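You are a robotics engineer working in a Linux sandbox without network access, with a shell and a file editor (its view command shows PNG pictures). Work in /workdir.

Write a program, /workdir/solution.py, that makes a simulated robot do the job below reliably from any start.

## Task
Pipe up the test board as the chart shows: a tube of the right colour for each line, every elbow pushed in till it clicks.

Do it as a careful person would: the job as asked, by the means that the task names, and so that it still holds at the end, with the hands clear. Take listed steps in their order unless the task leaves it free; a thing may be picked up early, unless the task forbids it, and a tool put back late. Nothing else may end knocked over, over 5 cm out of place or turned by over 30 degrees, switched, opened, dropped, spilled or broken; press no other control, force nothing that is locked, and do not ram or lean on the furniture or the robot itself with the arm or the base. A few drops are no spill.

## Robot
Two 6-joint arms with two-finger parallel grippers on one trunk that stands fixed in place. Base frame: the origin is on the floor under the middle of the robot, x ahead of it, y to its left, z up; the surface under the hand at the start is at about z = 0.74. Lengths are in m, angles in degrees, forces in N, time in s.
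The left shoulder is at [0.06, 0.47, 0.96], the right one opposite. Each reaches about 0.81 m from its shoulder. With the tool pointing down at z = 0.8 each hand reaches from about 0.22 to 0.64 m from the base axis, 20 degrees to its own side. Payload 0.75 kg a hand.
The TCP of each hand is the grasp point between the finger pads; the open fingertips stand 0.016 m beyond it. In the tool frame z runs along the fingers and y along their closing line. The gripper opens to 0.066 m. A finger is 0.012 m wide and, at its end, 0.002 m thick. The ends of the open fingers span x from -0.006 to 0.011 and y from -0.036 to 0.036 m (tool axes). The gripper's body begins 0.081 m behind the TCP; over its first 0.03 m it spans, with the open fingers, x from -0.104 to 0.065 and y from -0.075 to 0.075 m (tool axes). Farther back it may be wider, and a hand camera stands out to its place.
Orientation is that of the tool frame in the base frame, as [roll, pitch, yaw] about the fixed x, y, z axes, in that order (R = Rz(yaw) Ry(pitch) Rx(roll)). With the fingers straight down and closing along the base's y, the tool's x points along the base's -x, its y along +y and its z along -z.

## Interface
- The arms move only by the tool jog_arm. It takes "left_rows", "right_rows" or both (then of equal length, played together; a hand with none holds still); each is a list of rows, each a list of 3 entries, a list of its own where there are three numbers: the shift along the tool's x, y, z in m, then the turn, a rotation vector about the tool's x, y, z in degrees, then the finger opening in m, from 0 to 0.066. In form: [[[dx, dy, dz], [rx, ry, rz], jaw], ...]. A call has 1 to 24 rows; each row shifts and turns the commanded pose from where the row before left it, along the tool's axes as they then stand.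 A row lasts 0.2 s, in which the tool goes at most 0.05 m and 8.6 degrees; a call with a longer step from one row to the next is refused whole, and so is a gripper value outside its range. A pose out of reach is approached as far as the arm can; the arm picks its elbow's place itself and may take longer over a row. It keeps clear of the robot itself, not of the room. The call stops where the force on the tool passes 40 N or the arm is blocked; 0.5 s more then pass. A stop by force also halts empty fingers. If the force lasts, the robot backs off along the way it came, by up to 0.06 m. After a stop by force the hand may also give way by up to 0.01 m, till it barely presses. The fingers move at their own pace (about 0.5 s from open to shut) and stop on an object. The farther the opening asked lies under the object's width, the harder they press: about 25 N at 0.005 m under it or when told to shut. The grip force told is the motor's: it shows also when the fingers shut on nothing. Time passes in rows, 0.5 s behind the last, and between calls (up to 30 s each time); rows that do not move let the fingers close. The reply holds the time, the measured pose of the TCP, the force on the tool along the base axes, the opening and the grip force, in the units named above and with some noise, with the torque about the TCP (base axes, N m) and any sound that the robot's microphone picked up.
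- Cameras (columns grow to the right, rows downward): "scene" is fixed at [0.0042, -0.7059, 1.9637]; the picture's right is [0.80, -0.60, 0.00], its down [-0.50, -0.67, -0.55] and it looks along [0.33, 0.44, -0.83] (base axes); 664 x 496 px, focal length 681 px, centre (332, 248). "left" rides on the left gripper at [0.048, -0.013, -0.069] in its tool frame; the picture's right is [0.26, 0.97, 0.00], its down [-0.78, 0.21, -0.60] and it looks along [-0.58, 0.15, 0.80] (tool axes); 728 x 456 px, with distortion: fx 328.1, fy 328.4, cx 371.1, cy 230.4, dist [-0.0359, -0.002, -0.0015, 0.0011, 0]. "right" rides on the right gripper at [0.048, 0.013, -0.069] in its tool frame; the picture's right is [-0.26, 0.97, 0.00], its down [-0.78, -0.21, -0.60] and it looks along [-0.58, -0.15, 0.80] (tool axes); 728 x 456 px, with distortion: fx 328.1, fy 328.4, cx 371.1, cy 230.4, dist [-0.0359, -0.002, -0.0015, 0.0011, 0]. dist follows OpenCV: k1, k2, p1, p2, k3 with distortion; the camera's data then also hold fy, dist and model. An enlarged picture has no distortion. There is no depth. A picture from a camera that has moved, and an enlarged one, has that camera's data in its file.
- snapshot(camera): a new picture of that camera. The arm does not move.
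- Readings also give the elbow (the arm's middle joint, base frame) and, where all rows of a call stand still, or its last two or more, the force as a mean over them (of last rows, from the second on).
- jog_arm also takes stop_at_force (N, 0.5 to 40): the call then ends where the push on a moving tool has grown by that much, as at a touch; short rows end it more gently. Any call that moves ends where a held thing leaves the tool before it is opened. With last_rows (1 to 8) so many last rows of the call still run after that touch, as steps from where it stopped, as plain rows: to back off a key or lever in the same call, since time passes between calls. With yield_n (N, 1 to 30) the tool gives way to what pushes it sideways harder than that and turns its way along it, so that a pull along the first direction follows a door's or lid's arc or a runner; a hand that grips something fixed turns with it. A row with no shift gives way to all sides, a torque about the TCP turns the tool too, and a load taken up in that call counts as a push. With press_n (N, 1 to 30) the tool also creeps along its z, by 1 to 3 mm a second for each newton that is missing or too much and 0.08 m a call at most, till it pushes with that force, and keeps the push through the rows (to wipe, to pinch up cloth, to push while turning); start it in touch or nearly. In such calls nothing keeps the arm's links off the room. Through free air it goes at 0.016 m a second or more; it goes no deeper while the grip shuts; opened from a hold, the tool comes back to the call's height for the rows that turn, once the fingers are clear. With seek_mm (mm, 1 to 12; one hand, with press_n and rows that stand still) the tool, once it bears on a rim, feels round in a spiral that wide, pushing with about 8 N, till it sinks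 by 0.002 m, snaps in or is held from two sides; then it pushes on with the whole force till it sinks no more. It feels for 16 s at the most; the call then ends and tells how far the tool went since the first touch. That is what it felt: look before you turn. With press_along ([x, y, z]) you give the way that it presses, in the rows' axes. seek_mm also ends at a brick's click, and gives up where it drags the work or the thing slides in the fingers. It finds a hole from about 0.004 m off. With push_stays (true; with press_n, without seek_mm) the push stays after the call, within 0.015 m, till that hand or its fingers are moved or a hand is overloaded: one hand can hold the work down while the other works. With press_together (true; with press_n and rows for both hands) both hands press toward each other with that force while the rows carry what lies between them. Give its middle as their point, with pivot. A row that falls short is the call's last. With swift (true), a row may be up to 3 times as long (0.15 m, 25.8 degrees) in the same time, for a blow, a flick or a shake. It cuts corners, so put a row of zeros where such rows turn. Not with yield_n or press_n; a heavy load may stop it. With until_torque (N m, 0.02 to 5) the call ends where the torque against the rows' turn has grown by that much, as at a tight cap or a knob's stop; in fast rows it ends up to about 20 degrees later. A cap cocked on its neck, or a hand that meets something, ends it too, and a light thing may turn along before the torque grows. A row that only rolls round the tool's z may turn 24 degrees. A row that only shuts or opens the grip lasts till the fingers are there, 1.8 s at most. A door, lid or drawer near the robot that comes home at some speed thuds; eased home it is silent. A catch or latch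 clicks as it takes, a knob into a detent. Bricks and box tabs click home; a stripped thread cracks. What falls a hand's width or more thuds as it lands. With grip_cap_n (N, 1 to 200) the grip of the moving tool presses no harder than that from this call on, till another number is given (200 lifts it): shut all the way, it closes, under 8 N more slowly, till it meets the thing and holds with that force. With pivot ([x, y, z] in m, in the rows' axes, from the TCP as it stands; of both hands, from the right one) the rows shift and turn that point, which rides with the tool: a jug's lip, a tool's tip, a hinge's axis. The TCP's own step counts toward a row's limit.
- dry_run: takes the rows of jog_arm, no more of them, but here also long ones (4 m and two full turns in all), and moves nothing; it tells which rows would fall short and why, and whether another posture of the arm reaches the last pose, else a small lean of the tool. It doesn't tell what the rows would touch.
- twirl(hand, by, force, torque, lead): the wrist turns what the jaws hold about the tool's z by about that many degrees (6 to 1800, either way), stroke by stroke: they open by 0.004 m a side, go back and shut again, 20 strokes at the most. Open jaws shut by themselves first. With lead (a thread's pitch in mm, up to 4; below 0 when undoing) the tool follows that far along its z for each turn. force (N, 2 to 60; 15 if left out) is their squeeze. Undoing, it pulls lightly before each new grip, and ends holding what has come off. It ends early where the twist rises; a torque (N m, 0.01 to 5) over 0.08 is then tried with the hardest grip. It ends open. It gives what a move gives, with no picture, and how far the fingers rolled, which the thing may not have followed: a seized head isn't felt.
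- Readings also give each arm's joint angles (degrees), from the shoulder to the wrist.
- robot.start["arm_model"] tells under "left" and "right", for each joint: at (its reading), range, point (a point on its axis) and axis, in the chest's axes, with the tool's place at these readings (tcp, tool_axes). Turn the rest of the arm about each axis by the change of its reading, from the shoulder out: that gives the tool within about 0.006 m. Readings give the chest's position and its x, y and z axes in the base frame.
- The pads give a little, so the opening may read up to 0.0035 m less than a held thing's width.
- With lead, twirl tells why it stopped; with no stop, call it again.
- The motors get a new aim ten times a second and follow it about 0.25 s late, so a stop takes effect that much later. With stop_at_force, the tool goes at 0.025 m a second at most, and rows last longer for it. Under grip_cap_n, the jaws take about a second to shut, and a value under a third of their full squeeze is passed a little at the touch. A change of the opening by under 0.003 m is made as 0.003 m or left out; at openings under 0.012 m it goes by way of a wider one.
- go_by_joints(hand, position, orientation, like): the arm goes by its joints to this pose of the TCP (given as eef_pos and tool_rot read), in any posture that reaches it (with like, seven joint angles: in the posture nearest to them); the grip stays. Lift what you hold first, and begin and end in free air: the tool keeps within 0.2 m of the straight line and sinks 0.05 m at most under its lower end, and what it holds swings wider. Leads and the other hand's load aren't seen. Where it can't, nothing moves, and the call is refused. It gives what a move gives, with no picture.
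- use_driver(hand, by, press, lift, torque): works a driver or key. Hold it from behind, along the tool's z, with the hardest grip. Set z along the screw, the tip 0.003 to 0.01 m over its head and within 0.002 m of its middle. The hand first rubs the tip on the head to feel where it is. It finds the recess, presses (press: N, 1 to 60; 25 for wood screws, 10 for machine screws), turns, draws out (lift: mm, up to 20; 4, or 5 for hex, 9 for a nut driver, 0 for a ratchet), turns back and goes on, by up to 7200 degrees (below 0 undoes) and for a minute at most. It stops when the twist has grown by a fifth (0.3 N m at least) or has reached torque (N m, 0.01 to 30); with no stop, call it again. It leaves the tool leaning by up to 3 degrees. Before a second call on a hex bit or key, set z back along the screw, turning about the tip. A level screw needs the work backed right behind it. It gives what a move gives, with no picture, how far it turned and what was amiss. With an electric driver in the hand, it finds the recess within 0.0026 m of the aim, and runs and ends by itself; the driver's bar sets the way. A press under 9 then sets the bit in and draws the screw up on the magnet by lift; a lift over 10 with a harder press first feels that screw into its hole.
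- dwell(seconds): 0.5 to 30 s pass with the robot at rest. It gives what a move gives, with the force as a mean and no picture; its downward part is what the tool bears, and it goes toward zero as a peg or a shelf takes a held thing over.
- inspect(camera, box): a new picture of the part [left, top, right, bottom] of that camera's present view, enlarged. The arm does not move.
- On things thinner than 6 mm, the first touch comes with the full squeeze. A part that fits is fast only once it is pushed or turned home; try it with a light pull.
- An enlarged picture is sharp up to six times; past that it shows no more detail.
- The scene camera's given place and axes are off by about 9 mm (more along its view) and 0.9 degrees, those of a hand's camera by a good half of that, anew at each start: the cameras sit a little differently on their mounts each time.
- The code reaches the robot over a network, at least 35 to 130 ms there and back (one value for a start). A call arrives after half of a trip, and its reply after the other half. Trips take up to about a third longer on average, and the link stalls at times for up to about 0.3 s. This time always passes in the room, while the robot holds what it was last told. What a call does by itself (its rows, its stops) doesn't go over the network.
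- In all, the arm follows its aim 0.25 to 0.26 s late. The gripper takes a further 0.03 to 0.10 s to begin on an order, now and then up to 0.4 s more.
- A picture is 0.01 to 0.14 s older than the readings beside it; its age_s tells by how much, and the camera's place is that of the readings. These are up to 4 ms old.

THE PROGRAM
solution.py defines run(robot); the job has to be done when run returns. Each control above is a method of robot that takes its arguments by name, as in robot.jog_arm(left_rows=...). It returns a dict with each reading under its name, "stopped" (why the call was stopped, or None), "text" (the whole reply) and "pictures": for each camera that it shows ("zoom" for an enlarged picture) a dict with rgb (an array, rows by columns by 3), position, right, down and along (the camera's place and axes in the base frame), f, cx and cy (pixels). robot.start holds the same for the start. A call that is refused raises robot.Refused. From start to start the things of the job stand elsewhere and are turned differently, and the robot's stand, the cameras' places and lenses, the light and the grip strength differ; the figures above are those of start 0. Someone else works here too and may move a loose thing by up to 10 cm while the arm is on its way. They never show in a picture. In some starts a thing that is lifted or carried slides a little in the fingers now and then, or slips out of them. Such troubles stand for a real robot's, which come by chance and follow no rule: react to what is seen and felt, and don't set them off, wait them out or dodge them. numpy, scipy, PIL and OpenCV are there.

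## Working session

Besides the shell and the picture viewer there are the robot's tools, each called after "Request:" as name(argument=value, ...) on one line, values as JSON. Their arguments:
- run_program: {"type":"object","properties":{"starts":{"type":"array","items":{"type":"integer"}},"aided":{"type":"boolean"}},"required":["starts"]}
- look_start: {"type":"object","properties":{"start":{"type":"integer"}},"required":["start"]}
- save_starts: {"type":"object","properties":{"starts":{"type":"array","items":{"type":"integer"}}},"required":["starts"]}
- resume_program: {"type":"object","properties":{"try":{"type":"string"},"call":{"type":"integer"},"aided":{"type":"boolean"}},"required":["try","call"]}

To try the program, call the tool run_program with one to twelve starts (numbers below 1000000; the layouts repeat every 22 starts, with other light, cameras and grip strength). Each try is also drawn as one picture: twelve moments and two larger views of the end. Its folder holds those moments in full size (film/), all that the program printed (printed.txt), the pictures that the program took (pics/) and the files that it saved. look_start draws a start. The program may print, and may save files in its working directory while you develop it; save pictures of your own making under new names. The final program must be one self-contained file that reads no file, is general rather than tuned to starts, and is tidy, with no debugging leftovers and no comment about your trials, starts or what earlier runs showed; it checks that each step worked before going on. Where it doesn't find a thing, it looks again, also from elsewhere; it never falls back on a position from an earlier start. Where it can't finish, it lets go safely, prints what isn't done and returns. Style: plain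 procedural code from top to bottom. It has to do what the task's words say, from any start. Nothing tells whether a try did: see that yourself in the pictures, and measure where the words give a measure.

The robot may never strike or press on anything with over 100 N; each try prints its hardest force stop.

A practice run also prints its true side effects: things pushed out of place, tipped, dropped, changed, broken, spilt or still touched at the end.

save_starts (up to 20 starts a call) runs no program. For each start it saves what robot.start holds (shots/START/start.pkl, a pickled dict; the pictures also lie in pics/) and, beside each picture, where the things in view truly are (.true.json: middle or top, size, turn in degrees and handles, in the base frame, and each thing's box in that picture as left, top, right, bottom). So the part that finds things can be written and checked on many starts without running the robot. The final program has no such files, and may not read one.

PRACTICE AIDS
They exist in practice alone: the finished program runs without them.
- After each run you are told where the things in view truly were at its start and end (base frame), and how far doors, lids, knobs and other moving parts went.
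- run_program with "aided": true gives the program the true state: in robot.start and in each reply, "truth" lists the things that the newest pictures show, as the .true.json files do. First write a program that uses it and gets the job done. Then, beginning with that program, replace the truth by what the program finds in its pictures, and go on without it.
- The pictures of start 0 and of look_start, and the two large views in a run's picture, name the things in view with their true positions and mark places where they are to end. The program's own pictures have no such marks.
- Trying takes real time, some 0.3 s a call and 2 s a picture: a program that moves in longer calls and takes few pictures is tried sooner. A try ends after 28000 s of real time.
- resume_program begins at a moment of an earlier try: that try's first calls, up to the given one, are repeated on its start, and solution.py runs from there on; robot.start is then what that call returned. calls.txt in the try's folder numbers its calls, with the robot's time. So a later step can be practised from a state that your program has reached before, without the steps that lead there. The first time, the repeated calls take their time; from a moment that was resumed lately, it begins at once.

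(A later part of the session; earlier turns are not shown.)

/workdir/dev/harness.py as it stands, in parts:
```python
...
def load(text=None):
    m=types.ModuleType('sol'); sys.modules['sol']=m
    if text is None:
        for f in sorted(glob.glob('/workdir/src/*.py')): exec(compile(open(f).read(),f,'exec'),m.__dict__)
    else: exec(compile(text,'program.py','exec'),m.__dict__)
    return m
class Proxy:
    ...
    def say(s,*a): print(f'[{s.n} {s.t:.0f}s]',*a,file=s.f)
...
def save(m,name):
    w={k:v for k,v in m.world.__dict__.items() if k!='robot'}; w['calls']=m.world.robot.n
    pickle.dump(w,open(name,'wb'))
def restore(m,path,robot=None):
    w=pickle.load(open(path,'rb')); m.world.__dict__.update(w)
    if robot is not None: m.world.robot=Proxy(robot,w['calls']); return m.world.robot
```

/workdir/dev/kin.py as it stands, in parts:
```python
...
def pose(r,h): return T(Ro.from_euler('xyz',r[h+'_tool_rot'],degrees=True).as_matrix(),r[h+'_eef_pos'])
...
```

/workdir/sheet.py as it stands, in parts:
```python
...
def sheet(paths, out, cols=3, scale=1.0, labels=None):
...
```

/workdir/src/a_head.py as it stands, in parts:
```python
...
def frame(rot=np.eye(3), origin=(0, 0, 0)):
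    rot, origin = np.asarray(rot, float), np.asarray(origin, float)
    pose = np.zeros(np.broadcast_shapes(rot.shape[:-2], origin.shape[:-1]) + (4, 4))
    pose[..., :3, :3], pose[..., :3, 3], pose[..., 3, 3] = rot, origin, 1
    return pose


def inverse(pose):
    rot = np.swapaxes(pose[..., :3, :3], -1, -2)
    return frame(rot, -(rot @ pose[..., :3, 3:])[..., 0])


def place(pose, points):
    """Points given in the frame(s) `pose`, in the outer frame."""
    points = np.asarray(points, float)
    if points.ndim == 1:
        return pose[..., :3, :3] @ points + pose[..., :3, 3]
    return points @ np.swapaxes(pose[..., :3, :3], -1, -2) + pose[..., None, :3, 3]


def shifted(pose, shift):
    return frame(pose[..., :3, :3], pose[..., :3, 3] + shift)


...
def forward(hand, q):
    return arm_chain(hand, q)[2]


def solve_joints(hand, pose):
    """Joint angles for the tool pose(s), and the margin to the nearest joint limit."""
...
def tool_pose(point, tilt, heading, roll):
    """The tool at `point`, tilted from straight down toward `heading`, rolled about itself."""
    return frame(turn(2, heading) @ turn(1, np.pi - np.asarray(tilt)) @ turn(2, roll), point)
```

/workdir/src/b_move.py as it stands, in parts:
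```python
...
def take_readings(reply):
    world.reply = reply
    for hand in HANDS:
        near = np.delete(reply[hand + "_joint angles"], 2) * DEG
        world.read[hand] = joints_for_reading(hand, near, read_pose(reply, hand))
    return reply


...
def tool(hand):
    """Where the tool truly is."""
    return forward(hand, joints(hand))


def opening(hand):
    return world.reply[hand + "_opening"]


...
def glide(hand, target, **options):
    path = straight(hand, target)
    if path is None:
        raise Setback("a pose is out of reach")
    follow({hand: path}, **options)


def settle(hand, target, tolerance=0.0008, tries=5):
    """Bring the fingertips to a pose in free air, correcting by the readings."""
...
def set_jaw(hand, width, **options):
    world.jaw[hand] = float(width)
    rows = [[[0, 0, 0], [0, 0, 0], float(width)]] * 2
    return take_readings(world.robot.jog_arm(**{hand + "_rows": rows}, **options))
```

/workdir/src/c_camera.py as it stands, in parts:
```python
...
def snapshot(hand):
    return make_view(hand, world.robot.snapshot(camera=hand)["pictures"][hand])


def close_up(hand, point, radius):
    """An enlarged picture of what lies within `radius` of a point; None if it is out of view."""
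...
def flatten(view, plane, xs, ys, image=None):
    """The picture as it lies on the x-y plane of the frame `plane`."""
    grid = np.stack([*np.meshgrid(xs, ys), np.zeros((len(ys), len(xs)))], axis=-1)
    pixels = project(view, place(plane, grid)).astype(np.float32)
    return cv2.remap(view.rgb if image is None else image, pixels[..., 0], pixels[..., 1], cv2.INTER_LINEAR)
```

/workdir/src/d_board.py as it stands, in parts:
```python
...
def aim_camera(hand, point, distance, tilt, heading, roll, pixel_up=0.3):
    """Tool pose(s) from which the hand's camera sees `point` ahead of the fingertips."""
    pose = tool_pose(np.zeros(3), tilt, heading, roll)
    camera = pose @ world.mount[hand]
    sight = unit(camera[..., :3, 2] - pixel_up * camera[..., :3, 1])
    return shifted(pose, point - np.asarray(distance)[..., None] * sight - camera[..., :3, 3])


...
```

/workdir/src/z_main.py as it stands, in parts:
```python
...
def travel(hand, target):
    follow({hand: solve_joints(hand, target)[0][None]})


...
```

```bash
cd /workdir; cat dev/plot.py; cat > tmp/an7.py <<'E'
import sys; sys.path.insert(0,'/workdir/dev')
from harness import *
m=load(); restore(m,'/workdir/runs/006_start3/calib.pkl')
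log=pickle.load(open('/workdir/runs/007_start3/log.pkl','rb'))
D=np.pi/180
for i,(tag,t,c,r,ja,f) in enumerate(log):
    if i>=90 and i<100 or i<90 and (i<10 or True):
        pc=m.forward('right',c)[:3,3]*1000; pr=m.forward('right',r)[:3,3]*1000
        print(i,tag,'%.1f'%t,'cmd',np.round(pc,1),'read',np.round(pr,1),'lag',np.round((c-r)/D,2),'F',f)
E
python3 tmp/an7.py | cut -c1-170
```

```text
import numpy as np, cv2
def scatter(series,w=460,h=320,title='',line=False):
    im=np.full((h,w,3),255,np.uint8); X=np.concatenate([s[0] for s in series]); Y=np.concatenate([s[1] for s in series])
    x0,x1,y0,y1=X.min(),X.max()+1e-9,Y.min(),Y.max()+1e-9
    fx=lambda x:int(45+(x-x0)/(x1-x0)*(w-55)); fy=lambda y:int(h-22-(y-y0)/(y1-y0)*(h-45))
    for t in np.linspace(0,1,5):
        cv2.putText(im,'%.3g'%(x0+t*(x1-x0)),(fx(x0+t*(x1-x0))-20,h-5),0,0.4,(0,0,0)); cv2.putText(im,'%.3g'%(y0+t*(y1-y0)),(0,fy(y0+t*(y1-y0))),0,0.4,(0,0,0))
        cv2.line(im,(45,fy(y0+t*(y1-y0))),(w,fy(y0+t*(y1-y0))),(225,225,225))
    for s,c in zip(series,[(0,0,255),(255,0,0),(0,160,0),(0,0,0),(200,0,200),(0,160,200)]*5):
        pts=[(fx(x),fy(y)) for x,y in zip(*s)]
        for p in pts: cv2.circle(im,p,2,c,-1)
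        if line: cv2.polylines(im,[np.array(pts)],False,c)
    cv2.putText(im,title,(100,14),0,0.5,(0,0,0)); return im
def grid(ims,cols,out):
    while len(ims)%cols: ims.append(np.zeros_like(ims[0]))
    cv2.imwrite(out,np.vstack([np.hstack(ims[i:i+cols]) for i in range(0,len(ims),cols)]))
0 go 83.6 cmd [444.4 -45.9 863.9] read [447.1 -45.9 870.8] lag [ 0.14  0.46  0.53  0.29 -0.6  -0.29] F [0.7, 0.0, 5.0]
1 zero 84.3 cmd [444.4 -45.9 863.9] read [447.1 -45.9 870.4] lag [ 0.14  0.45  0.43  0.34 -0.41 -0.31] F [1.4, 1.5, 4.0]
2 zero 85.1 cmd [444.4 -45.9 863.9] read [446.9 -45.7 870.1] lag [ 0.11  0.42  0.42  0.34 -0.37 -0.34] F [1.1, 1.1, 3.3]
3 zero 85.9 cmd [444.4 -45.9 863.9] read [446.8 -45.7 869.8] lag [ 0.1   0.38  0.44  0.31 -0.43 -0.33] F [1.0, 0.7, 3.9]
4 zero 86.6 cmd [444.4 -45.9 863.9] read [446.7 -45.8 869.6] lag [ 0.11  0.38  0.4   0.29 -0.4  -0.25] F [1.2, -0.5, 4.1]
5 zero 87.4 cmd [444.4 -45.9 863.9] read [446.7 -45.9 869.6] lag [ 0.11  0.39  0.39  0.29 -0.4  -0.24] F [0.6, -0.2, 3.4]
6 zero 88.3 cmd [444.4 -45.9 863.9] read [446.6 -46.  869.3] lag [ 0.11  0.38  0.35  0.29 -0.36 -0.24] F [0.5, -0.4, 3.6]
7 dwell 89.6 cmd [444.4 -45.9 863.9] read [446.3 -46.  868.9] lag [ 0.09  0.38  0.28  0.3  -0.3  -0.26] F [0.7, -0.1, 4.2]
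8 dwell 90.8 cmd [444.4 -45.9 863.9] read [446.2 -46.1 868.6] lag [ 0.08  0.34  0.31  0.34 -0.4  -0.32] F [-0.7, 0.0, 2.9]
9 dwell 92.1 cmd [444.4 -45.9 863.9] read [446.1 -46.1 868.4] lag [ 0.08  0.33  0.29  0.34 -0.37 -0.32] F [0.2, -0.6, 3.0]
10 step 92.8 cmd [444.4 -45.9 864.9] read [446.2 -46.2 868.2] lag [ 0.09  0.22  0.24  0.35 -0.22 -0.32] F [0.1, -1.5, 2.4]
11 step 93.6 cmd [444.4 -45.9 865.9] read [446.2 -46.2 868.1] lag [ 0.09  0.11  0.18  0.36 -0.06 -0.33] F [-0.4, -0.9, 1.3]
12 step 94.3 cmd [444.4 -45.9 866.9] read [445.9 -46.4 867.9] lag [ 0.09  0.03  0.11  0.31 -0.   -0.25] F [0.0, -1.7, 0.6]
13 step 95.2 cmd [444.4 -45.9 867.9] read [445.3 -46.5 867.5] lag [ 0.04 -0.09  0.1   0.38 -0.08 -0.39] F [-2.8, -4.3, -1.0]
14 step 95.9 cmd [444.4 -45.9 868.9] read [445.1 -46.6 867.4] lag [ 0.03 -0.18  0.05  0.35 -0.   -0.39] F [-2.3, -3.4, -0.9]
15 step 96.7 cmd [444.4 -45.9 869.9] read [444.9 -46.9 867.3] lag [ 0.03 -0.27  0.02  0.4  -0.02 -0.44] F [-1.0, -2.5, -2.3]
16 step 97.5 cmd [444.4 -45.9 870.9] read [444.5 -48.  866.9] lag [ 0.06 -0.32 -0.1   0.46 -0.14 -0.43] F [-2.5, -3.3, -3.4]
17 step 98.2 cmd [444.4 -45.9 871.9] read [444.6 -47.9 867. ] lag [ 0.06 -0.42 -0.12  0.47 -0.01 -0.44] F [0.0, -0.1, -2.9]
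18 step 99.0 cmd [444.4 -45.9 872.9] read [444.3 -48.2 866.9] lag [ 0.06 -0.48 -0.21  0.44  0.04 -0.43] F [0.2, -1.4, -3.2]
19 step 99.8 cmd [444.4 -45.9 873.9] read [443.8 -48.4 866.7] lag [ 0.04 -0.57 -0.23  0.45 -0.04 -0.49] F [-2.4, -4.4, -4.6]
20 step 100.5 cmd [444.4 -45.9 872.9] read [443.9 -48.3 866.9] lag [ 0.04 -0.49 -0.12  0.44 -0.23 -0.48] F [0.1, 0.7, -2.1]
21 step 101.3 cmd [444.4 -45.9 871.9] read [443.9 -48.2 867. ] lag [ 0.02 -0.38 -0.09  0.47 -0.3  -0.5 ] F [0.7, -0.1, -0.8]
22 step 102.0 cmd [444.4 -45.9 870.9] read [444.  -48.1 867.2] lag [ 0.02 -0.29  0.    0.47 -0.47 -0.48] F [1.1, 0.6, -0.1]
23 step 102.8 cmd [444.4 -45.9 869.9] read [444.4 -47.5 867.3] lag [ 0.02 -0.24  0.06  0.46 -0.38 -0.45] F [3.4, 4.4, 0.5]
24 step 103.6 cmd [444.4 -45.9 868.9] read [444.4 -47.5 867.3] lag [ 0.02 -0.15  0.12  0.45 -0.52 -0.44] F [1.7, 0.1, 0.3]
25 step 104.3 cmd [444.4 -45.9 867.9] read [444.9 -46.9 868.1] lag [ 0.03 -0.02  0.17  0.36 -0.43 -0.33] F [2.3, 0.6, 2.2]
26 step 105.1 cmd [444.4 -45.9 866.9] read [445.1 -46.6 868.2] lag [ 0.02  0.06  0.24  0.41 -0.48 -0.43] F [2.6, 1.6, 1.9]
27 step 105.9 cmd [444.4 -45.9 865.9] read [445.2 -46.5 868.3] lag [ 0.03  0.17  0.24  0.36 -0.48 -0.37] F [0.3, 0.5, 2.5]
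28 step 106.7 cmd [444.4 -45.9 864.9] read [445.8 -46.  868.5] lag [ 0.04  0.24  0.28  0.35 -0.35 -0.31] F [3.4, 3.5, 3.9]
29 step 107.4 cmd [444.4 -45.9 863.9] read [446.1 -45.6 868.6] lag [ 0.04  0.31  0.35  0.3  -0.36 -0.26] F [0.6, 0.4, 3.8]
30 step 108.2 cmd [444.4 -45.9 862.9] read [445.8 -46.  867.7] lag [ 0.04  0.42  0.15  0.36 -0.21 -0.36] F [3.3, 1.7, 4.3]
31 step 109.0 cmd [444.4 -45.9 861.9] read [445.8 -46.1 867.3] lag [ 0.04  0.49  0.17  0.38 -0.3  -0.38] F [0.4, -1.7, 4.7]
32 step 109.7 cmd [444.4 -45.9 860.9] read [445.6 -46.  865.6] lag [ 0.03  0.4   0.21  0.34 -0.35 -0.38] F [-1.3, -1.3, 4.2]
33 step 110.5 cmd [444.4 -45.9 859.9] read [445.6 -45.6 864.9] lag [ 0.    0.39  0.29  0.33 -0.4  -0.4 ] F [-1.6, -1.9, 2.9]
34 step 111.2 cmd [444.4 -45.9 858.9] read [445.7 -45.5 864.6] lag [-0.    0.46  0.27  0.37 -0.36 -0.4 ] F [2.2, 1.6, 3.8]
35 step 112.0 cmd [444.4 -45.9 857.9] read [445.9 -45.3 864. ] lag [ 0.01  0.5   0.26  0.32 -0.27 -0.34] F [1.7, 0.8, 4.7]
36 step 112.8 cmd [444.4 -45.9 856.9] read [446.  -45.5 862.9] lag [ 0.02  0.47  0.32  0.35 -0.4  -0.37] F [1.2, 0.9, 5.4]
37 step 113.5 cmd [444.4 -45.9 855.9] read [446.1 -45.4 861.5] lag [ 0.04  0.42  0.3   0.27 -0.31 -0.3 ] F [0.9, 1.0, 4.0]
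38 step 114.3 cmd [444.4 -45.9 854.9] read [446.  -45.3 860.5] lag [ 0.01  0.41  0.34  0.34 -0.37 -0.37] F [0.5, 0.2, 5.1]
39 step 115.0 cmd [444.4 -45.9 853.9] read [446.  -45.1 859.7] lag [ 0.02  0.42  0.35  0.26 -0.34 -0.3 ] F [1.3, 1.3, 4.9]
40 step 115.8 cmd [444.4 -45.9 854.9] read [445.9 -45.2 859.2] lag [ 0.    0.28  0.29  0.35 -0.19 -0.39] F [0.5, 0.7, 3.8]
41 step 116.6 cmd [444.4 -45.9 855.9] read [445.8 -45.1 859.1] lag [-0.01  0.18  0.23  0.36 -0.02 -0.41] F [0.8, 0.1, 2.1]
42 step 117.3 cmd [444.4 -45.9 856.9] read [445.8 -45.2 859. ] lag [-0.    0.09  0.16  0.37  0.13 -0.42] F [0.2, -0.1, -0.3]
43 step 118.1 cmd [444.4 -45.9 857.9] read [445.6 -45.5 858.7] lag [ 0.01 -0.01  0.09  0.34  0.2  -0.41] F [0.7, 0.6, 0.7]
44 step 118.8 cmd [444.4 -45.9 858.9] read [445.3 -46.3 858.2] lag [ 0.02 -0.11  0.03  0.41  0.1  -0.41] F [0.8, -0.1, -0.5]
45 step 119.6 cmd [444.4 -45.9 859.9] read [445.1 -46.5 858. ] lag [ 0.03 -0.21 -0.02  0.38  0.16 -0.4 ] F [1.4, 1.3, -1.9]
46 step 120.4 cmd [444.4 -45.9 860.9] read [444.8 -46.8 857.6] lag [ 0.02 -0.34 -0.01  0.39  0.08 -0.45] F [-0.9, -3.2, -2.3]
47 step 121.2 cmd [444.4 -45.9 861.9] read [444.8 -46.8 857.6] lag [ 0.02 -0.43 -0.06  0.4   0.22 -0.46] F [2.0, 1.0, -1.8]
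48 step 121.9 cmd [444.4 -45.9 862.9] read [444.5 -47.1 857.4] lag [ 0.01 -0.52 -0.11  0.43  0.22 -0.43] F [2.0, 1.1, -2.5]
49 step 122.7 cmd [444.4 -45.9 863.9] read [443.9 -47.8 857.3] lag [ 0.01 -0.55 -0.21  0.44  0.13 -0.47] F [-0.2, -1.3, -3.8]
50 step 123.5 cmd [445.4 -45.9 863.9] read [444.  -47.8 857.7] lag [-0.06 -0.42 -0.36  0.47  0.13 -0.49] F [-4.3, -4.9, -3.2]
51 step 124.2 cmd [446.4 -45.9 863.9] read [444.3 -47.1 858.6] lag [-0.16 -0.33 -0.32  0.48  0.02 -0.48] F [-5.4, -5.2, -3.1]
52 step 125.0 cmd [447.4 -45.9 863.9] read [444.8 -47.4 858.8] lag [-0.18 -0.21 -0.5   0.5   0.09 -0.52] F [-4.0, -3.7, -3.2]
53 step 125.7 cmd [448.4 -45.9 863.9] read [446.5 -47.3 860.8] lag [-0.14 -0.06 -0.41  0.49  0.03 -0.51] F [-6.6, -5.7, -1.3]
54 step 126.5 cmd [449.4 -45.9 863.9] read [447.  -47.5 860.9] lag [-0.16  0.04 -0.57  0.5   0.1  -0.54] F [-7.6, -6.5, -1.6]
55 step 127.3 cmd [450.4 -45.9 863.9] read [447.9 -46.6 862.4] lag [-0.25  0.13 -0.45  0.59  0.01 -0.66] F [-6.5, -8.5, -1.2]
56 step 128.0 cmd [451.4 -45.9 863.9] read [448.7 -47.1 862.8] lag [-0.23  0.27 -0.63  0.63  0.1  -0.67] F [-8.7, -8.6, -0.5]
57 step 128.8 cmd [452.4 -45.9 863.9] read [449.8 -46.6 863.9] lag [-0.25  0.33 -0.54  0.56  0.03 -0.63] F [-7.6, -8.2, 0.1]
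58 step 129.6 cmd [453.4 -45.9 863.9] read [451.5 -46.8 865.7] lag [-0.18  0.5  -0.51  0.57  0.01 -0.54] F [-8.8, -8.0, 0.7]
59 step 130.3 cmd [454.4 -45.9 863.9] read [452.4 -47.3 865.5] lag [-0.14  0.57 -0.7   0.47  0.16 -0.42] F [-9.9, -9.7, 1.0]
60 step 131.1 cmd [453.4 -45.9 863.9] read [452.5 -47.3 865.5] lag [-0.04  0.43 -0.45  0.38  0.04 -0.27] F [-5.5, -5.4, 0.9]
61 step 131.8 cmd [452.4 -45.9 863.9] read [452.5 -47.3 865.4] lag [ 0.04  0.3  -0.23  0.35 -0.05 -0.25] F [-3.6, -2.4, 2.0]
62 step 132.6 cmd [451.4 -45.9 863.9] read [452.4 -47.2 865.4] lag [ 0.1   0.19 -0.02  0.33 -0.15 -0.33] F [-0.4, -1.5, 1.4]
63 step 133.4 cmd [450.4 -45.9 863.9] read [451.8 -46.5 865.6] lag [ 0.07  0.07  0.22  0.38 -0.27 -0.41] F [2.1, 0.6, 2.0]
64 step 134.1 cmd [449.4 -45.9 863.9] read [451.7 -46.5 865.4] lag [ 0.16 -0.06  0.44  0.24 -0.4  -0.16] F [3.6, 3.7, 3.6]
65 step 134.9 cmd [448.4 -45.9 863.9] read [450.2 -46.7 864. ] lag [ 0.13 -0.16  0.35  0.26 -0.34 -0.22] F [5.2, 4.9, 1.8]
66 step 135.7 cmd [447.4 -45.9 863.9] read [448.4 -46.9 861.9] lag [ 0.08 -0.31  0.26  0.29 -0.32 -0.32] F [6.1, 6.2, 1.2]
67 step 136.4 cmd [446.4 -45.9 863.9] read [448.3 -46.9 861.8] lag [ 0.17 -0.43  0.45  0.21 -0.4  -0.18] F [5.7, 6.2, 0.4]
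68 step 137.2 cmd [445.4 -45.9 863.9] read [446.9 -47.3 860.2] lag [ 0.15 -0.53  0.35  0.25 -0.33 -0.17] F [7.5, 8.1, -0.4]
69 step 137.9 cmd [444.4 -45.9 863.9] read [446.7 -47.2 859.9] lag [ 0.21 -0.66  0.5   0.22 -0.35 -0.17] F [7.1, 6.7, -0.7]
70 step 138.7 cmd [443.4 -45.9 863.9] read [445.1 -46.9 859.4] lag [ 0.13 -0.72  0.54  0.3  -0.45 -0.23] F [7.2, 7.5, -1.2]
71 step 139.5 cmd [442.4 -45.9 863.9] read [444.  -47.8 857.7] lag [ 0.21 -0.81  0.4   0.17 -0.38 -0.11] F [9.0, 9.7, -1.9]
72 step 140.2 cmd [441.4 -45.9 863.9] read [442.6 -46.7 857.6] lag [ 0.09 -0.91  0.56  0.26 -0.45 -0.29] F [9.8, 9.4, -2.2]
73 step 141.0 cmd [440.4 -45.9 863.9] read [441.6 -47.6 856.2] lag [ 0.15 -0.99  0.44  0.25 -0.4  -0.24] F [10.4, 11.3, -3.2]
74 step 141.8 cmd [439.4 -45.9 863.9] read [440.  -47.  855.6] lag [ 0.06 -1.09  0.52  0.3  -0.48 -0.39] F [11.0, 11.1, -3.3]
75 step 142.5 cmd [438.4 -45.9 863.9] read [438.9 -48.2 854.1] lag [ 0.13 -1.13  0.32  0.31 -0.38 -0.36] F [11.2, 12.3, -3.6]
76 step 143.3 cmd [437.4 -45.9 863.9] read [438.5 -48.2 853.3] lag [ 0.19 -1.28  0.44  0.22 -0.39 -0.25] F [11.6, 13.0, -4.7]
77 step 144.2 cmd [436.4 -45.9 863.9] read [436.6 -48.3 852.5] lag [ 0.1  -1.27  0.26  0.38 -0.28 -0.46] F [11.2, 13.6, -3.9]
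78 step 145.0 cmd [435.4 -45.9 863.9] read [435.8 -48.5 852.8] lag [ 0.14 -1.24  0.28  0.32 -0.33 -0.38] F [11.1, 12.7, -4.5]
79 step 145.7 cmd [434.4 -45.9 863.9] read [435.7 -48.5 852.9] lag [ 0.22 -1.33  0.46  0.26 -0.42 -0.25] F [10.5, 12.0, -5.0]
80 step 146.5 cmd [435.4 -45.9 863.9] read [435.7 -48.5 853. ] lag [ 0.13 -1.2   0.24  0.36 -0.33 -0.42] F [10.2, 11.7, -4.7]
81 step 147.3 cmd [436.4 -45.9 863.9] read [435.6 -48.5 853.1] lag [ 0.03 -1.07  0.03  0.46 -0.25 -0.59] F [8.0, 8.4, -3.2]
82 step 148.0 cmd [437.4 -45.9 863.9] read [435.8 -48.3 853.6] lag [-0.06 -0.92 -0.17  0.51 -0.1  -0.7 ] F [2.6, 1.3, -4.6]
83 step 148.8 cmd [438.4 -45.9 863.9] read [435.9 -48.2 853.8] lag [-0.15 -0.82 -0.31  0.64 -0.08 -0.8 ] F [-0.7, -0.7, -5.2]
84 step 149.6 cmd [439.4 -45.9 863.9] read [436.3 -48.  854.4] lag [-0.2  -0.68 -0.46  0.58  0.05 -0.69] F [-3.5, -2.8, -5.3]
85 step 150.3 cmd [440.4 -45.9 863.9] read [437.9 -47.9 855.7] lag [-0.16 -0.57 -0.44  0.6   0.1  -0.64] F [-4.1, -3.7, -3.4]
86 step 151.1 cmd [441.4 -45.9 863.9] read [438.3 -47.  857.3] lag [-0.27 -0.44 -0.35  0.58 -0.06 -0.7 ] F [-4.7, -4.1, -4.3]
87 step 151.8 cmd [442.4 -45.9 863.9] read [440.2 -47.8 858. ] lag [-0.14 -0.33 -0.43  0.53  0.02 -0.53] F [-4.5, -3.2, -3.0]
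88 step 152.6 cmd [443.4 -45.9 863.9] read [441.4 -46.7 860. ] lag [-0.2  -0.22 -0.25  0.57 -0.06 -0.59] F [-6.0, -6.1, -0.6]
89 step 153.4 cmd [444.4 -45.9 863.9] read [441.8 -47.  860.4] lag [-0.23 -0.08 -0.42  0.59 -0.03 -0.62] F [-4.6, -4.6, -0.7]
90 go 160.1 cmd [ 417.6 -299.8  794.1] read [ 420.9 -297.5  800.2] lag [ 0.05  0.65  0.43 -0.46 -0.28  0.15] F [2.1, 0.3, 3.6]
91 zero 160.9 cmd [ 417.6 -299.8  794.1] read [ 420.4 -297.6  799.4] lag [ 0.04  0.64  0.24 -0.48 -0.01  0.15] F [1.8, 0.7, 4.9]
92 zero 161.6 cmd [ 417.6 -299.8  794.1] read [ 420.3 -297.7  799.2] lag [ 0.04  0.6   0.26 -0.46 -0.06  0.13] F [1.9, 0.3, 5.0]
93 zero 162.4 cmd [ 417.6 -299.8  794.1] read [ 420.1 -297.7  799.1] lag [ 0.03  0.6   0.22 -0.46 -0.04  0.12] F [0.4, 0.4, 4.4]
94 zero 163.1 cmd [ 417.6 -299.8  794.1] read [ 420.  -297.7  799. ] lag [ 0.02  0.6   0.2  -0.46 -0.02  0.12] F [2.2, -0.3, 4.7]
95 zero 163.9 cmd [ 417.6 -299.8  794.1] read [ 419.9 -297.8  798.8] lag [ 0.03  0.58  0.18 -0.46  0.01  0.12] F [0.6, -0.4, 4.8]
96 zero 164.7 cmd [ 417.6 -299.8  794.1] read [ 419.8 -297.8  798.7] lag [ 0.02  0.59  0.14 -0.44  0.04  0.19] F [1.5, 0.2, 4.3]
97 dwell 165.9 cmd [ 417.6 -299.8  794.1] read [ 419.6 -297.9  798.5] lag [ 0.01  0.56  0.15 -0.42 -0.01  0.17] F [0.9, -1.0, 5.0]
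98 dwell 167.2 cmd [ 417.6 -299.8  794.1] read [ 419.5 -297.9  798.4] lag [ 0.01  0.55  0.13 -0.42  0.    0.16] F [0.2, 0.2, 2.8]
99 dwell 168.4 cmd [ 417.6 -299.8  794.1] read [ 419.4 -298.2  798.3] lag [ 0.04  0.56  0.09 -0.41  0.03  0.18] F [0.1, -0.7, 3.8]
```

View /workdir/shots/3/pics/000_scene.png

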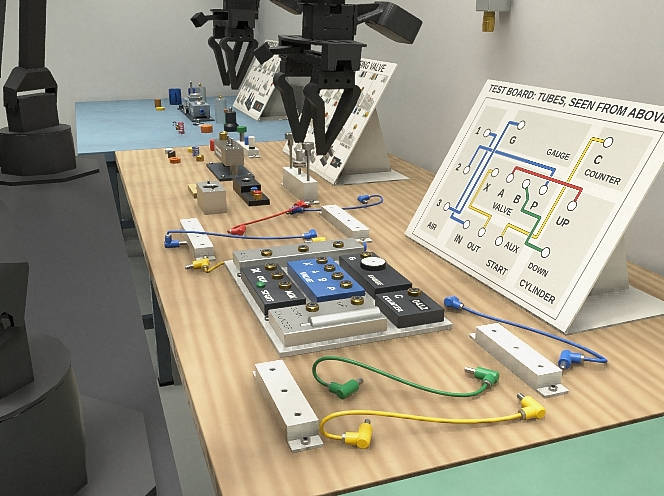

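```bash
cd /workdir; ls shots/3/pics runs/006_start3 | head -40; python3 - <<'E'
import pickle,sys
sys.path.insert(0,'/workdir/dev')
from harness import *
m=load(); restore(m,'/workdir/runs/006_start3/calib.pkl')
views,truth=pickle.load(open('runs/006_start3/views.pkl','rb'))
for t in truth: print(t)
print(m.world.board)
E
cat sheet.py
```

```text
runs/006_start3:
calib.pkl
calls.txt
end.pkl
film
film.png
log.txt
pics
printed.txt
solution.py
views.pkl

shots/3/pics:
000_left.json
000_left.png
000_left.true.json
000_right.json
000_right.png
000_right.true.json
000_scene.json
000_scene.png
000_scene.true.json
{'name': 'blue air tube', 'centre': [0.366, 0.219, 0.754], 'corners': [[0.256, 0.23, 0.769], [0.481, 0.201, 0.745], [0.481, 0.201, 0.745], [0.256, 0.231, 0.765]], 'top_z': 0.77}
{'name': 'blue elbow', 'centre': [0.267, 0.232, 0.753], 'size': [0.013, 0.026, 0.037], 'yaw': -97.0, 'tilt': 90, 'foot_top_z': [0.739, 0.766]}
{'name': 'blue elbow', 'centre': [0.495, 0.209, 0.746], 'size': [0.013, 0.026, 0.037], 'yaw': 166.0, 'tilt': 90, 'foot_top_z': [0.739, 0.753]}
{'name': 'blue air tube', 'centre': [0.64, -0.257, 0.743], 'corners': [[0.587, -0.159, 0.747], [0.652, -0.34, 0.749], [0.668, -0.337, 0.744], [0.587, -0.159, 0.747]], 'top_z': 0.749}
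{'name': 'blue elbow', 'centre': [0.588, -0.142, 0.746], 'size': [0.013, 0.026, 0.037], 'yaw': -179.0, 'tilt': 74, 'foot_top_z': [0.733, 0.76]}
{'name': 'blue elbow', 'centre': [0.624, -0.33, 0.747], 'size': [0.013, 0.026, 0.037], 'yaw': 141.0, 'tilt': 89, 'foot_top_z': [0.739, 0.755]}
{'name': 'blue air tube', 'centre': [0.632, 0.353, 0.747], 'corners': [[0.529, 0.349, 0.749], [0.542, 0.335, 0.751], [0.709, 0.377, 0.744], [0.706, 0.392, 0.751]], 'top_z': 0.751}
{'name': 'blue elbow', 'centre': [0.513, 0.352, 0.747], 'size': [0.013, 0.026, 0.037], 'yaw': 127.0, 'tilt': 90, 'foot_top_z': [0.739, 0.755]}
{'name': 'blue elbow', 'centre': [0.675, 0.383, 0.748], 'size': [0.013, 0.026, 0.037], 'yaw': 177.0, 'tilt': 90, 'foot_top_z': [0.739, 0.756]}
{'name': 'yellow air tube', 'centre': [0.391, 0.128, 0.744], 'corners': [[0.293, 0.098, 0.747], [0.293, 0.094, 0.746], [0.501, 0.141, 0.745], [0.502, 0.145, 0.745]], 'top_z': 0.747}
{'name': 'yellow elbow', 'centre': [0.284, 0.112, 0.746], 'size': [0.013, 0.026, 0.037], 'yaw': -151.0, 'tilt': 78, 'foot_top_z': [0.734, 0.758]}
{'name': 'yellow elbow', 'centre': [0.491, 0.158, 0.746], 'size': [0.013, 0.026, 0.037], 'yaw': -92.0, 'tilt': 90, 'foot_top_z': [0.739, 0.753]}
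{'name': 'yellow air tube', 'centre': [0.402, -0.384, 0.755], 'corners': [[0.318, -0.368, 0.758], [0.512, -0.399, 0.745], [0.512, -0.399, 0.745], [0.318, -0.367, 0.753]], 'top_z': 0.771}
{'name': 'yellow elbow', 'centre': [0.353, -0.372, 0.746], 'size': [0.013, 0.026, 0.037], 'yaw': 150.0, 'tilt': 90, 'foot_top_z': [0.739, 0.753]}
{'name': 'yellow elbow', 'centre': [0.525, -0.387, 0.746], 'size': [0.013, 0.026, 0.037], 'yaw': -180.0, 'tilt': 90, 'foot_top_z': [0.739, 0.753]}
{'name': 'red air tube', 'centre': [0.462, 0.323, 0.751], 'corners': [[0.364, 0.272, 0.745], [0.368, 0.27, 0.745], [0.554, 0.381, 0.745], [0.55, 0.384, 0.745]], 'top_z': 0.757}
[[ 0.0019  1.      0.      0.4531]
 [-1.      0.0019  0.     -0.0325]
 [ 0.      0.      1.      0.7728]
 [ 0.      0.      0.      1.    ]]
import sys, cv2, numpy as np
def sheet(paths, out, cols=3, scale=1.0, labels=None):
    ims=[cv2.imread(p) if isinstance(p,str) else p for p in paths]
    h=max(i.shape[0] for i in ims); w=max(i.shape[1] for i in ims)
    rows=(len(ims)+cols-1)//cols
    S=np.zeros((rows*h,cols*w,3),np.uint8)
    for k,i in enumerate(ims):
        i=i.copy()
        cv2.putText(i,str(labels[k] if labels else k),(5,22),0,0.7,(255,0,255),2)
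        S[k//cols*h:k//cols*h+i.shape[0],k%cols*w:k%cols*w+i.shape[1]]=i
    if scale!=1: S=cv2.resize(S,None,fx=scale,fy=scale,interpolation=cv2.INTER_AREA)
    cv2.imwrite(out,S)
if __name__=='__main__':
    sheet(sys.argv[4:],sys.argv[1],int(sys.argv[2]),float(sys.argv[3]),[p.split('/')[-1][:-4] for p in sys.argv[4:]])
```

```bash
cd /workdir; cat > tmp/top.py <<'E'
import pickle,sys,cv2
sys.path.insert(0,'/workdir/dev'); sys.path.insert(0,'/workdir')
from harness import *
from sheet import sheet
m=load(); restore(m,'/workdir/runs/006_start3/calib.pkl')
views,truth=pickle.load(open('runs/006_start3/views.pkl','rb'))
for i,v in enumerate(views): print(i,v.hand,v.pose[:3,3],v.pose[:3,2])
ims=[]
for v in views:
    if v.hand!='right': continue
    xs=np.arange(0.25,0.7,0.001); ys=np.arange(-0.1,-0.47,-0.001)
    im=m.flatten(v,m.frame(np.eye(3),[0,0,0.7465]),xs,ys)[...,::-1].copy()
    for x in np.arange(0.3,0.7,0.1): cv2.line(im,(int((x-0.25)*1000),0),(int((x-0.25)*1000),8),(0,0,0))
    ims.append(im)
sheet(ims,'tmp/a.png',3,1)
E
python3 tmp/top.py
```

```text
0 right [ 0.3598 -0.3575  0.9932] [-0.1898  0.4658 -0.8643]
1 right [ 0.3259 -0.4833  0.9898] [-0.0249  0.4915 -0.8705]
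2 right [ 0.487  -0.4801  0.9827] [ 0.0939  0.5171 -0.8508]
3 right [ 0.4471 -0.3917  0.978 ] [ 0.559   0.456  -0.6925]
4 right [ 0.3465 -0.386   0.9963] [ 0.3806  0.469  -0.7969]
5 left [0.3145 0.1953 1.0035] [ 0.124   0.2338 -0.9643]
6 left [0.3131 0.3141 1.0058] [ 0.0554  0.2556 -0.9652]
7 left [0.4861 0.3108 0.9983] [ 0.0917  0.2377 -0.967 ]
8 left [0.4335 0.2202 0.9829] [ 0.6335  0.2399 -0.7356]
9 left [0.3176 0.2151 0.9973] [ 0.5544  0.2176 -0.8033]
```

View /workdir/tmp/a.png

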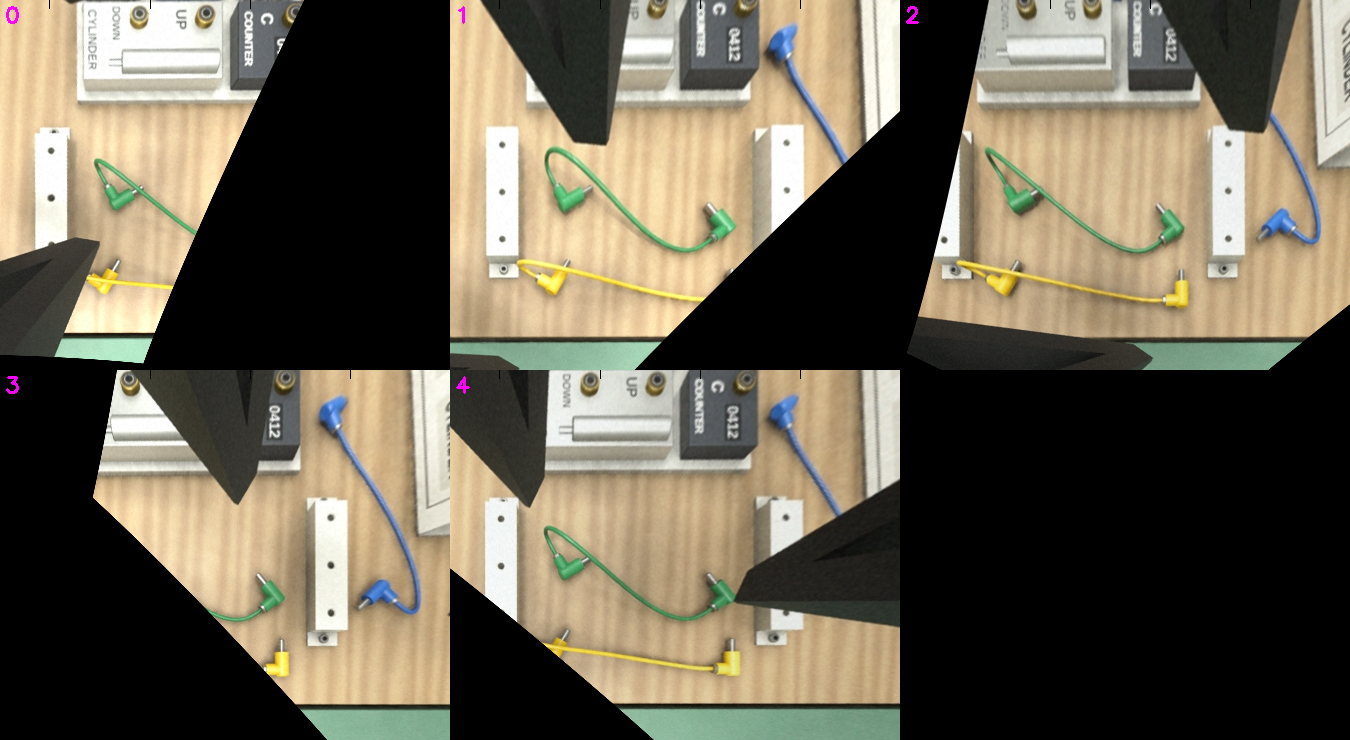

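```bash
cd /workdir; cat > solution.py <<'E'
import sys; sys.path.insert(0,'/workdir/dev')
from harness import *
def run(robot):
    m=load(); globals().update({k:v for k,v in m.__dict__.items() if k!='run' and not k.startswith('__')})
    P=restore(m,'/workdir/runs/006_start3/calib.pkl',robot); take_readings(robot.start)
    out=[]
    travel('left',tool_pose([0.33,0.3,1.05],40*DEG,-60*DEG,0))
    pt=np.array([0.40,-0.17,1.0])
    travel('right',tool_pose(pt,0,0,0))
    L=aim_camera('left',pt+[0,0,0.06],0.26,95*DEG,-75*DEG,180*DEG,pixel_up=0.2)
    P.say(solve_joints('left',L)[1]/DEG, L[:3,3])
    travel('left',L)
    for roll,jaws in ((15,(0.066,0.0)),(-75,(0.0,0.03,0.066)),(105,(0.066,0.013))):
        travel('right',tool_pose(pt,0,0,-roll*DEG))
        for j in jaws:
            set_jaw('right',j)
            v=snapshot('left'); z=close_up('left',place(tool('right'),[0,0,-0.02]),0.06)
            out.append((v,z,tool('right'),opening('right')))
    pickle.dump(out,open('grip.pkl','wb'))
    set_jaw('right',0.025)
    G=tool_pose([0.532,-0.375,0.7575],0,90*DEG,180*DEG)
    travel('right',shifted(G,[0,0,0.08])); snapshot('right')
    glide('right',shifted(G,[0,0,0.02])); P.say('err',settle('right',shifted(G,[0,0,0.02]))); 
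    glide('right',G,stride=0.01); P.say(tool('right')[:3,3]-G[:3,3],world.reply['right_ft_force']); snapshot('right')
    set_jaw('right',0); P.say('open',opening('right'),world.reply['right_grasp_force']); snapshot('right')
    for dz in (0.05,0.12,0.2,0.28):
        glide('right',shifted(G,[-dz*0.3,dz*0.5,dz])); P.inspect(camera='scene',box=[150,130,664,496])
    snapshot('right')
    for i in range(8): P.inspect(camera='scene',box=[150,130,664,496])
    save(m,'end.pkl')
E
```

```text
(no output)
```

Request:
resume_program(try="006_start3", call=44)

```text
start 3: the program ran to its end; ended at 136 s after 61 calls; force stops 0; side effects: tb yellow4 b is still touched; picture: runs/008_start3/film.png
truly, at the start (base frame, m): blue air tube middle [0.366, 0.219, 0.754]; blue elbow middle [0.267, 0.232, 0.753], turned -97.0 degrees; blue elbow middle [0.495, 0.209, 0.746], turned 166.0 degrees; blue air tube middle [0.64, -0.257, 0.743]; blue elbow middle [0.588, -0.142, 0.746], turned -179.0 degrees; blue elbow middle [0.624, -0.33, 0.747], turned 141.0 degrees; blue air tube middle [0.632, 0.353, 0.747]; blue elbow middle [0.513, 0.352, 0.747], turned 127.0 degrees; blue elbow middle [0.675, 0.383, 0.748], turned 177.0 degrees; yellow air tube middle [0.391, 0.128, 0.744]; yellow elbow middle [0.284, 0.112, 0.746], turned -151.0 degrees; yellow elbow middle [0.491, 0.158, 0.746], turned -92.0 degrees; yellow air tube middle [0.402, -0.384, 0.755]; yellow elbow middle [0.353, -0.372, 0.746], turned 150.0 degrees; yellow elbow middle [0.525, -0.387, 0.746], turned -180.0 degrees; red air tube middle [0.462, 0.323, 0.751]
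truly, at the end (base frame, m): blue air tube middle [0.366, 0.219, 0.754]; blue elbow middle [0.267, 0.232, 0.753], turned -97.0 degrees; blue elbow middle [0.495, 0.209, 0.746], turned 166.0 degrees; blue air tube middle [0.64, -0.257, 0.743]; blue elbow middle [0.588, -0.142, 0.746], turned -179.0 degrees; blue elbow middle [0.624, -0.33, 0.747], turned 141.0 degrees; blue air tube middle [0.632, 0.353, 0.747]; blue elbow middle [0.513, 0.352, 0.747], turned 127.0 degrees; blue elbow middle [0.675, 0.383, 0.748], turned 177.0 degrees; yellow air tube middle [0.391, 0.128, 0.744]; yellow elbow middle [0.284, 0.112, 0.746], turned -151.0 degrees; yellow elbow middle [0.491, 0.158, 0.746], turned -92.0 degrees; yellow air tube middle [0.395, -0.256, 0.922]; yellow elbow middle [0.408, -0.25, 0.806], turned -14.0 degrees; yellow elbow middle [0.441, -0.247, 1.024], turned 169.0 degrees; red air tube middle [0.462, 0.323, 0.751]
```

```bash
cd /workdir; cat runs/008_start3/log.txt; ls runs/008_start3/pics | grep png | tr '\n' ' '; cd runs/008_start3/pics; python3 /workdir/sheet.py /workdir/tmp/a.png 4 0.6 $(ls *.png | tail -16 | head -12)
```

```text
[47 86s] 29.439260442742462 [ 0.3702 -0.0035  1.1056]
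[53 95s]    reply: {'3.13 times; it has an f, cx and cy of its own': ''}
[56 97s]    reply: {'3.13 times; it has an f, cx and cy of its own': ''}
[60 101s]    reply: {'3.15 times; it has an f, cx and cy of its own': ''}
[63 103s]    reply: {'3.15 times; it has an f, cx and cy of its own': ''}
[66 104s]    reply: {'3.17 times; it has an f, cx and cy of its own': ''}
[71 112s]    reply: {'3.15 times; it has an f, cx and cy of its own': ''}
[74 113s]    reply: {'3.15 times; it has an f, cx and cy of its own': ''}
[84 126s] err 0.0009999289526414832
[85 128s] [-0.0007  0.0002  0.0019] [0.9, 0.2, 3.5]
[87 129s] open 0.0045 33.1
[90 130s]    reply: {'1.29 times; it has an f, cx and cy of its own': ''}
[92 132s]    reply: {'1.29 times; it has an f, cx and cy of its own': ''}
[94 133s]    reply: {'1.29 times; it has an f, cx and cy of its own': ''}
[96 135s]    reply: {'1.29 times; it has an f, cx and cy of its own': ''}
[98 135s]    reply: {'1.29 times; it has an f, cx and cy of its own': ''}
[99 135s]    reply: {'1.29 times; it has an f, cx and cy of its own': ''}
[100 135s]    reply: {'1.29 times; it has an f, cx and cy of its own': ''}
[101 135s]    reply: {'1.29 times; it has an f, cx and cy of its own': ''}
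[102 135s]    reply: {'1.29 times; it has an f, cx and cy of its own': ''}
[103 135s]    reply: {'1.29 times; it has an f, cx and cy of its own': ''}
[104 135s]    reply: {'1.29 times; it has an f, cx and cy of its own': ''}
[105 135s]    reply: {'1.29 times; it has an f, cx and cy of its own': ''}
058_right.png 068_left.png 069_zoom.png 072_left.png 073_zoom.png 076_left.png 077_zoom.png 080_left.png 081_zoom.png 083_left.png 084_zoom.png 089_left.png 090_zoom.png 092_left.png 093_zoom.png 098_right.png 107_right.png 109_right.png 111_zoom.png 113_zoom.png 116_zoom.png 118_zoom.png 119_right.png 120_zoom.png 121_zoom.png 122_zoom.png 123_zoom.png 124_zoom.png 125_zoom.png 126_zoom.png 127_zoom.png 
```

View /workdir/tmp/a.png

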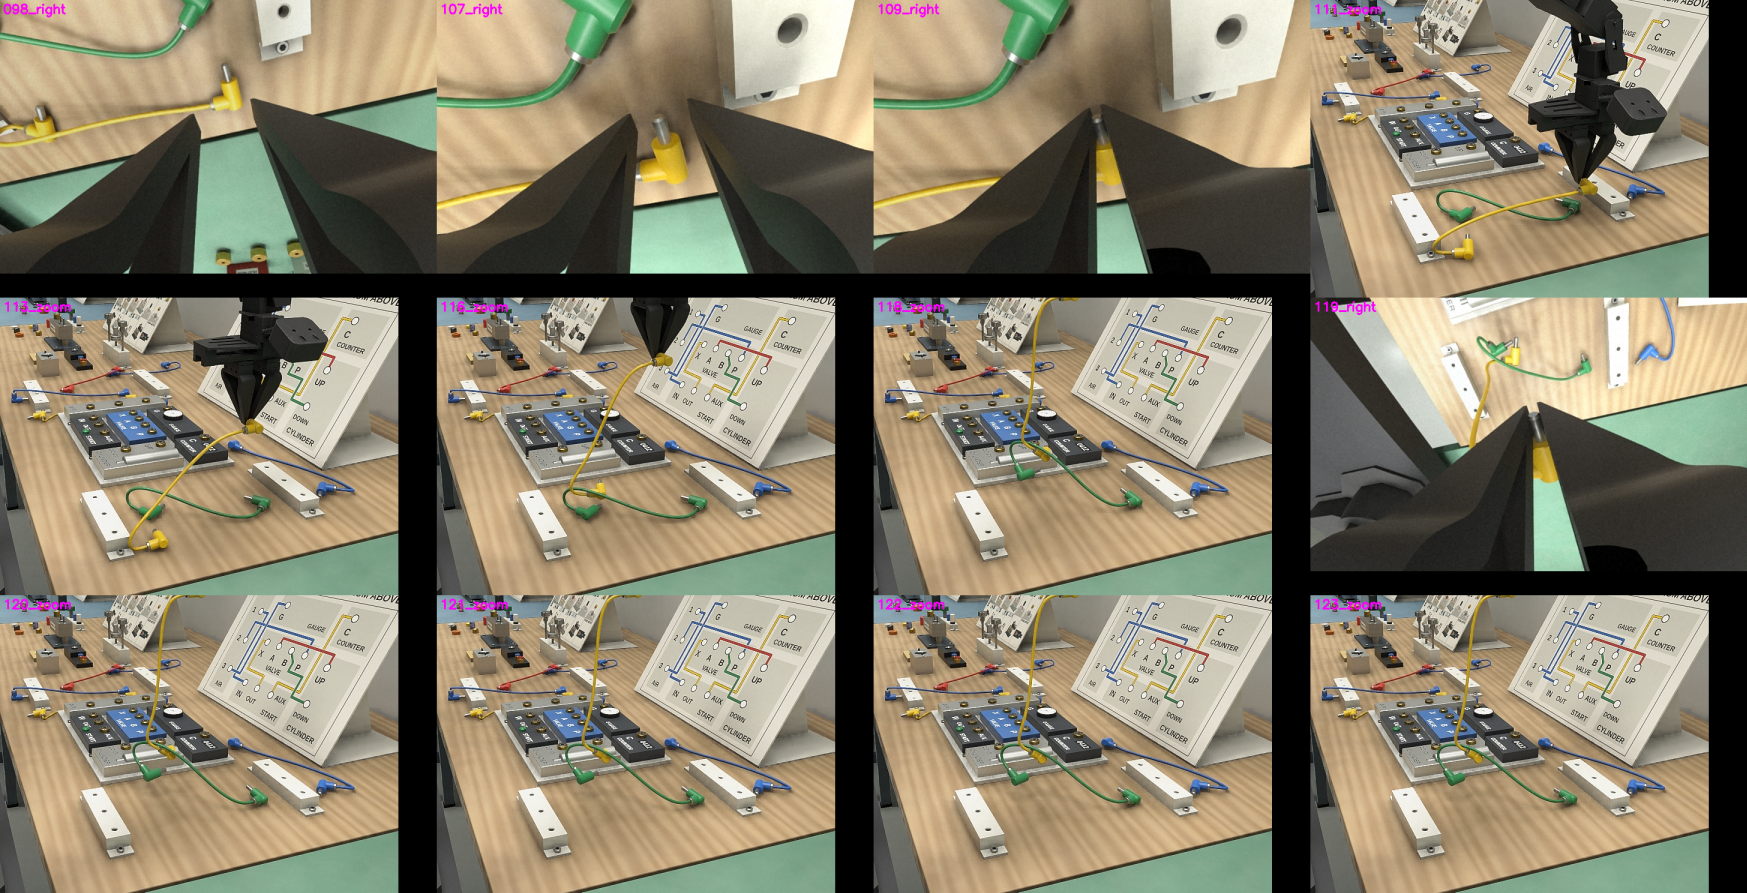

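```bash
cd /workdir; cat > tmp/grip.py <<'E'
import pickle,sys,cv2
sys.path.insert(0,'/workdir/dev'); sys.path.insert(0,'/workdir')
from harness import *
from sheet import sheet
m=load(); restore(m,'/workdir/runs/006_start3/calib.pkl')
out=pickle.load(open('runs/008_start3/grip.pkl','rb'))
ims=[]
for v,z,T,o in out:
    cam=m.place(m.inverse(T),v.pose[:3,3]); print(cam,o)
    k=0 if abs(cam[0])<abs(cam[1]) else 1
    e=np.eye(3); R=np.column_stack([e[k],e[2],np.cross(e[k],e[2])])
    xs=np.arange(-0.11,0.11,0.0005); ys=np.arange(-0.17,0.03,0.0005)
    im=m.flatten(v,T@m.frame(R),xs,ys)[...,::-1].copy()
    im=(255*(im/255)**0.55).astype(np.uint8)
    for x in range(-100,101,20): cv2.line(im,((x+110)*2,0),((x+110)*2,400),(0,0,255) if x==0 else (255,200,0)); cv2.putText(im,str(x),((x+110)*2-10,395),0,0.35,(0,0,255))
    for y in range(-160,21,20): cv2.line(im,(0,(y+170)*2),(440,(y+170)*2),(0,0,255) if y==0 else (255,200,0)); cv2.putText(im,str(y),(0,(y+170)*2),0,0.35,(0,0,255))
    ims.append(im)
sheet(ims[:6],'tmp/a.png',3,1)
E
python3 tmp/grip.py
```

```text
[-0.0279  0.2435 -0.1454] 0.0661
[-0.0282  0.2434 -0.1458] 0.0
[ 0.2452  0.0271 -0.145 ] 0.0
[ 0.2458  0.0261 -0.1444] 0.0301
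[ 0.2457  0.0245 -0.1446] 0.0661
[-0.2431 -0.0272 -0.1468] 0.0661
[-0.2428 -0.0274 -0.1468] 0.0126
```

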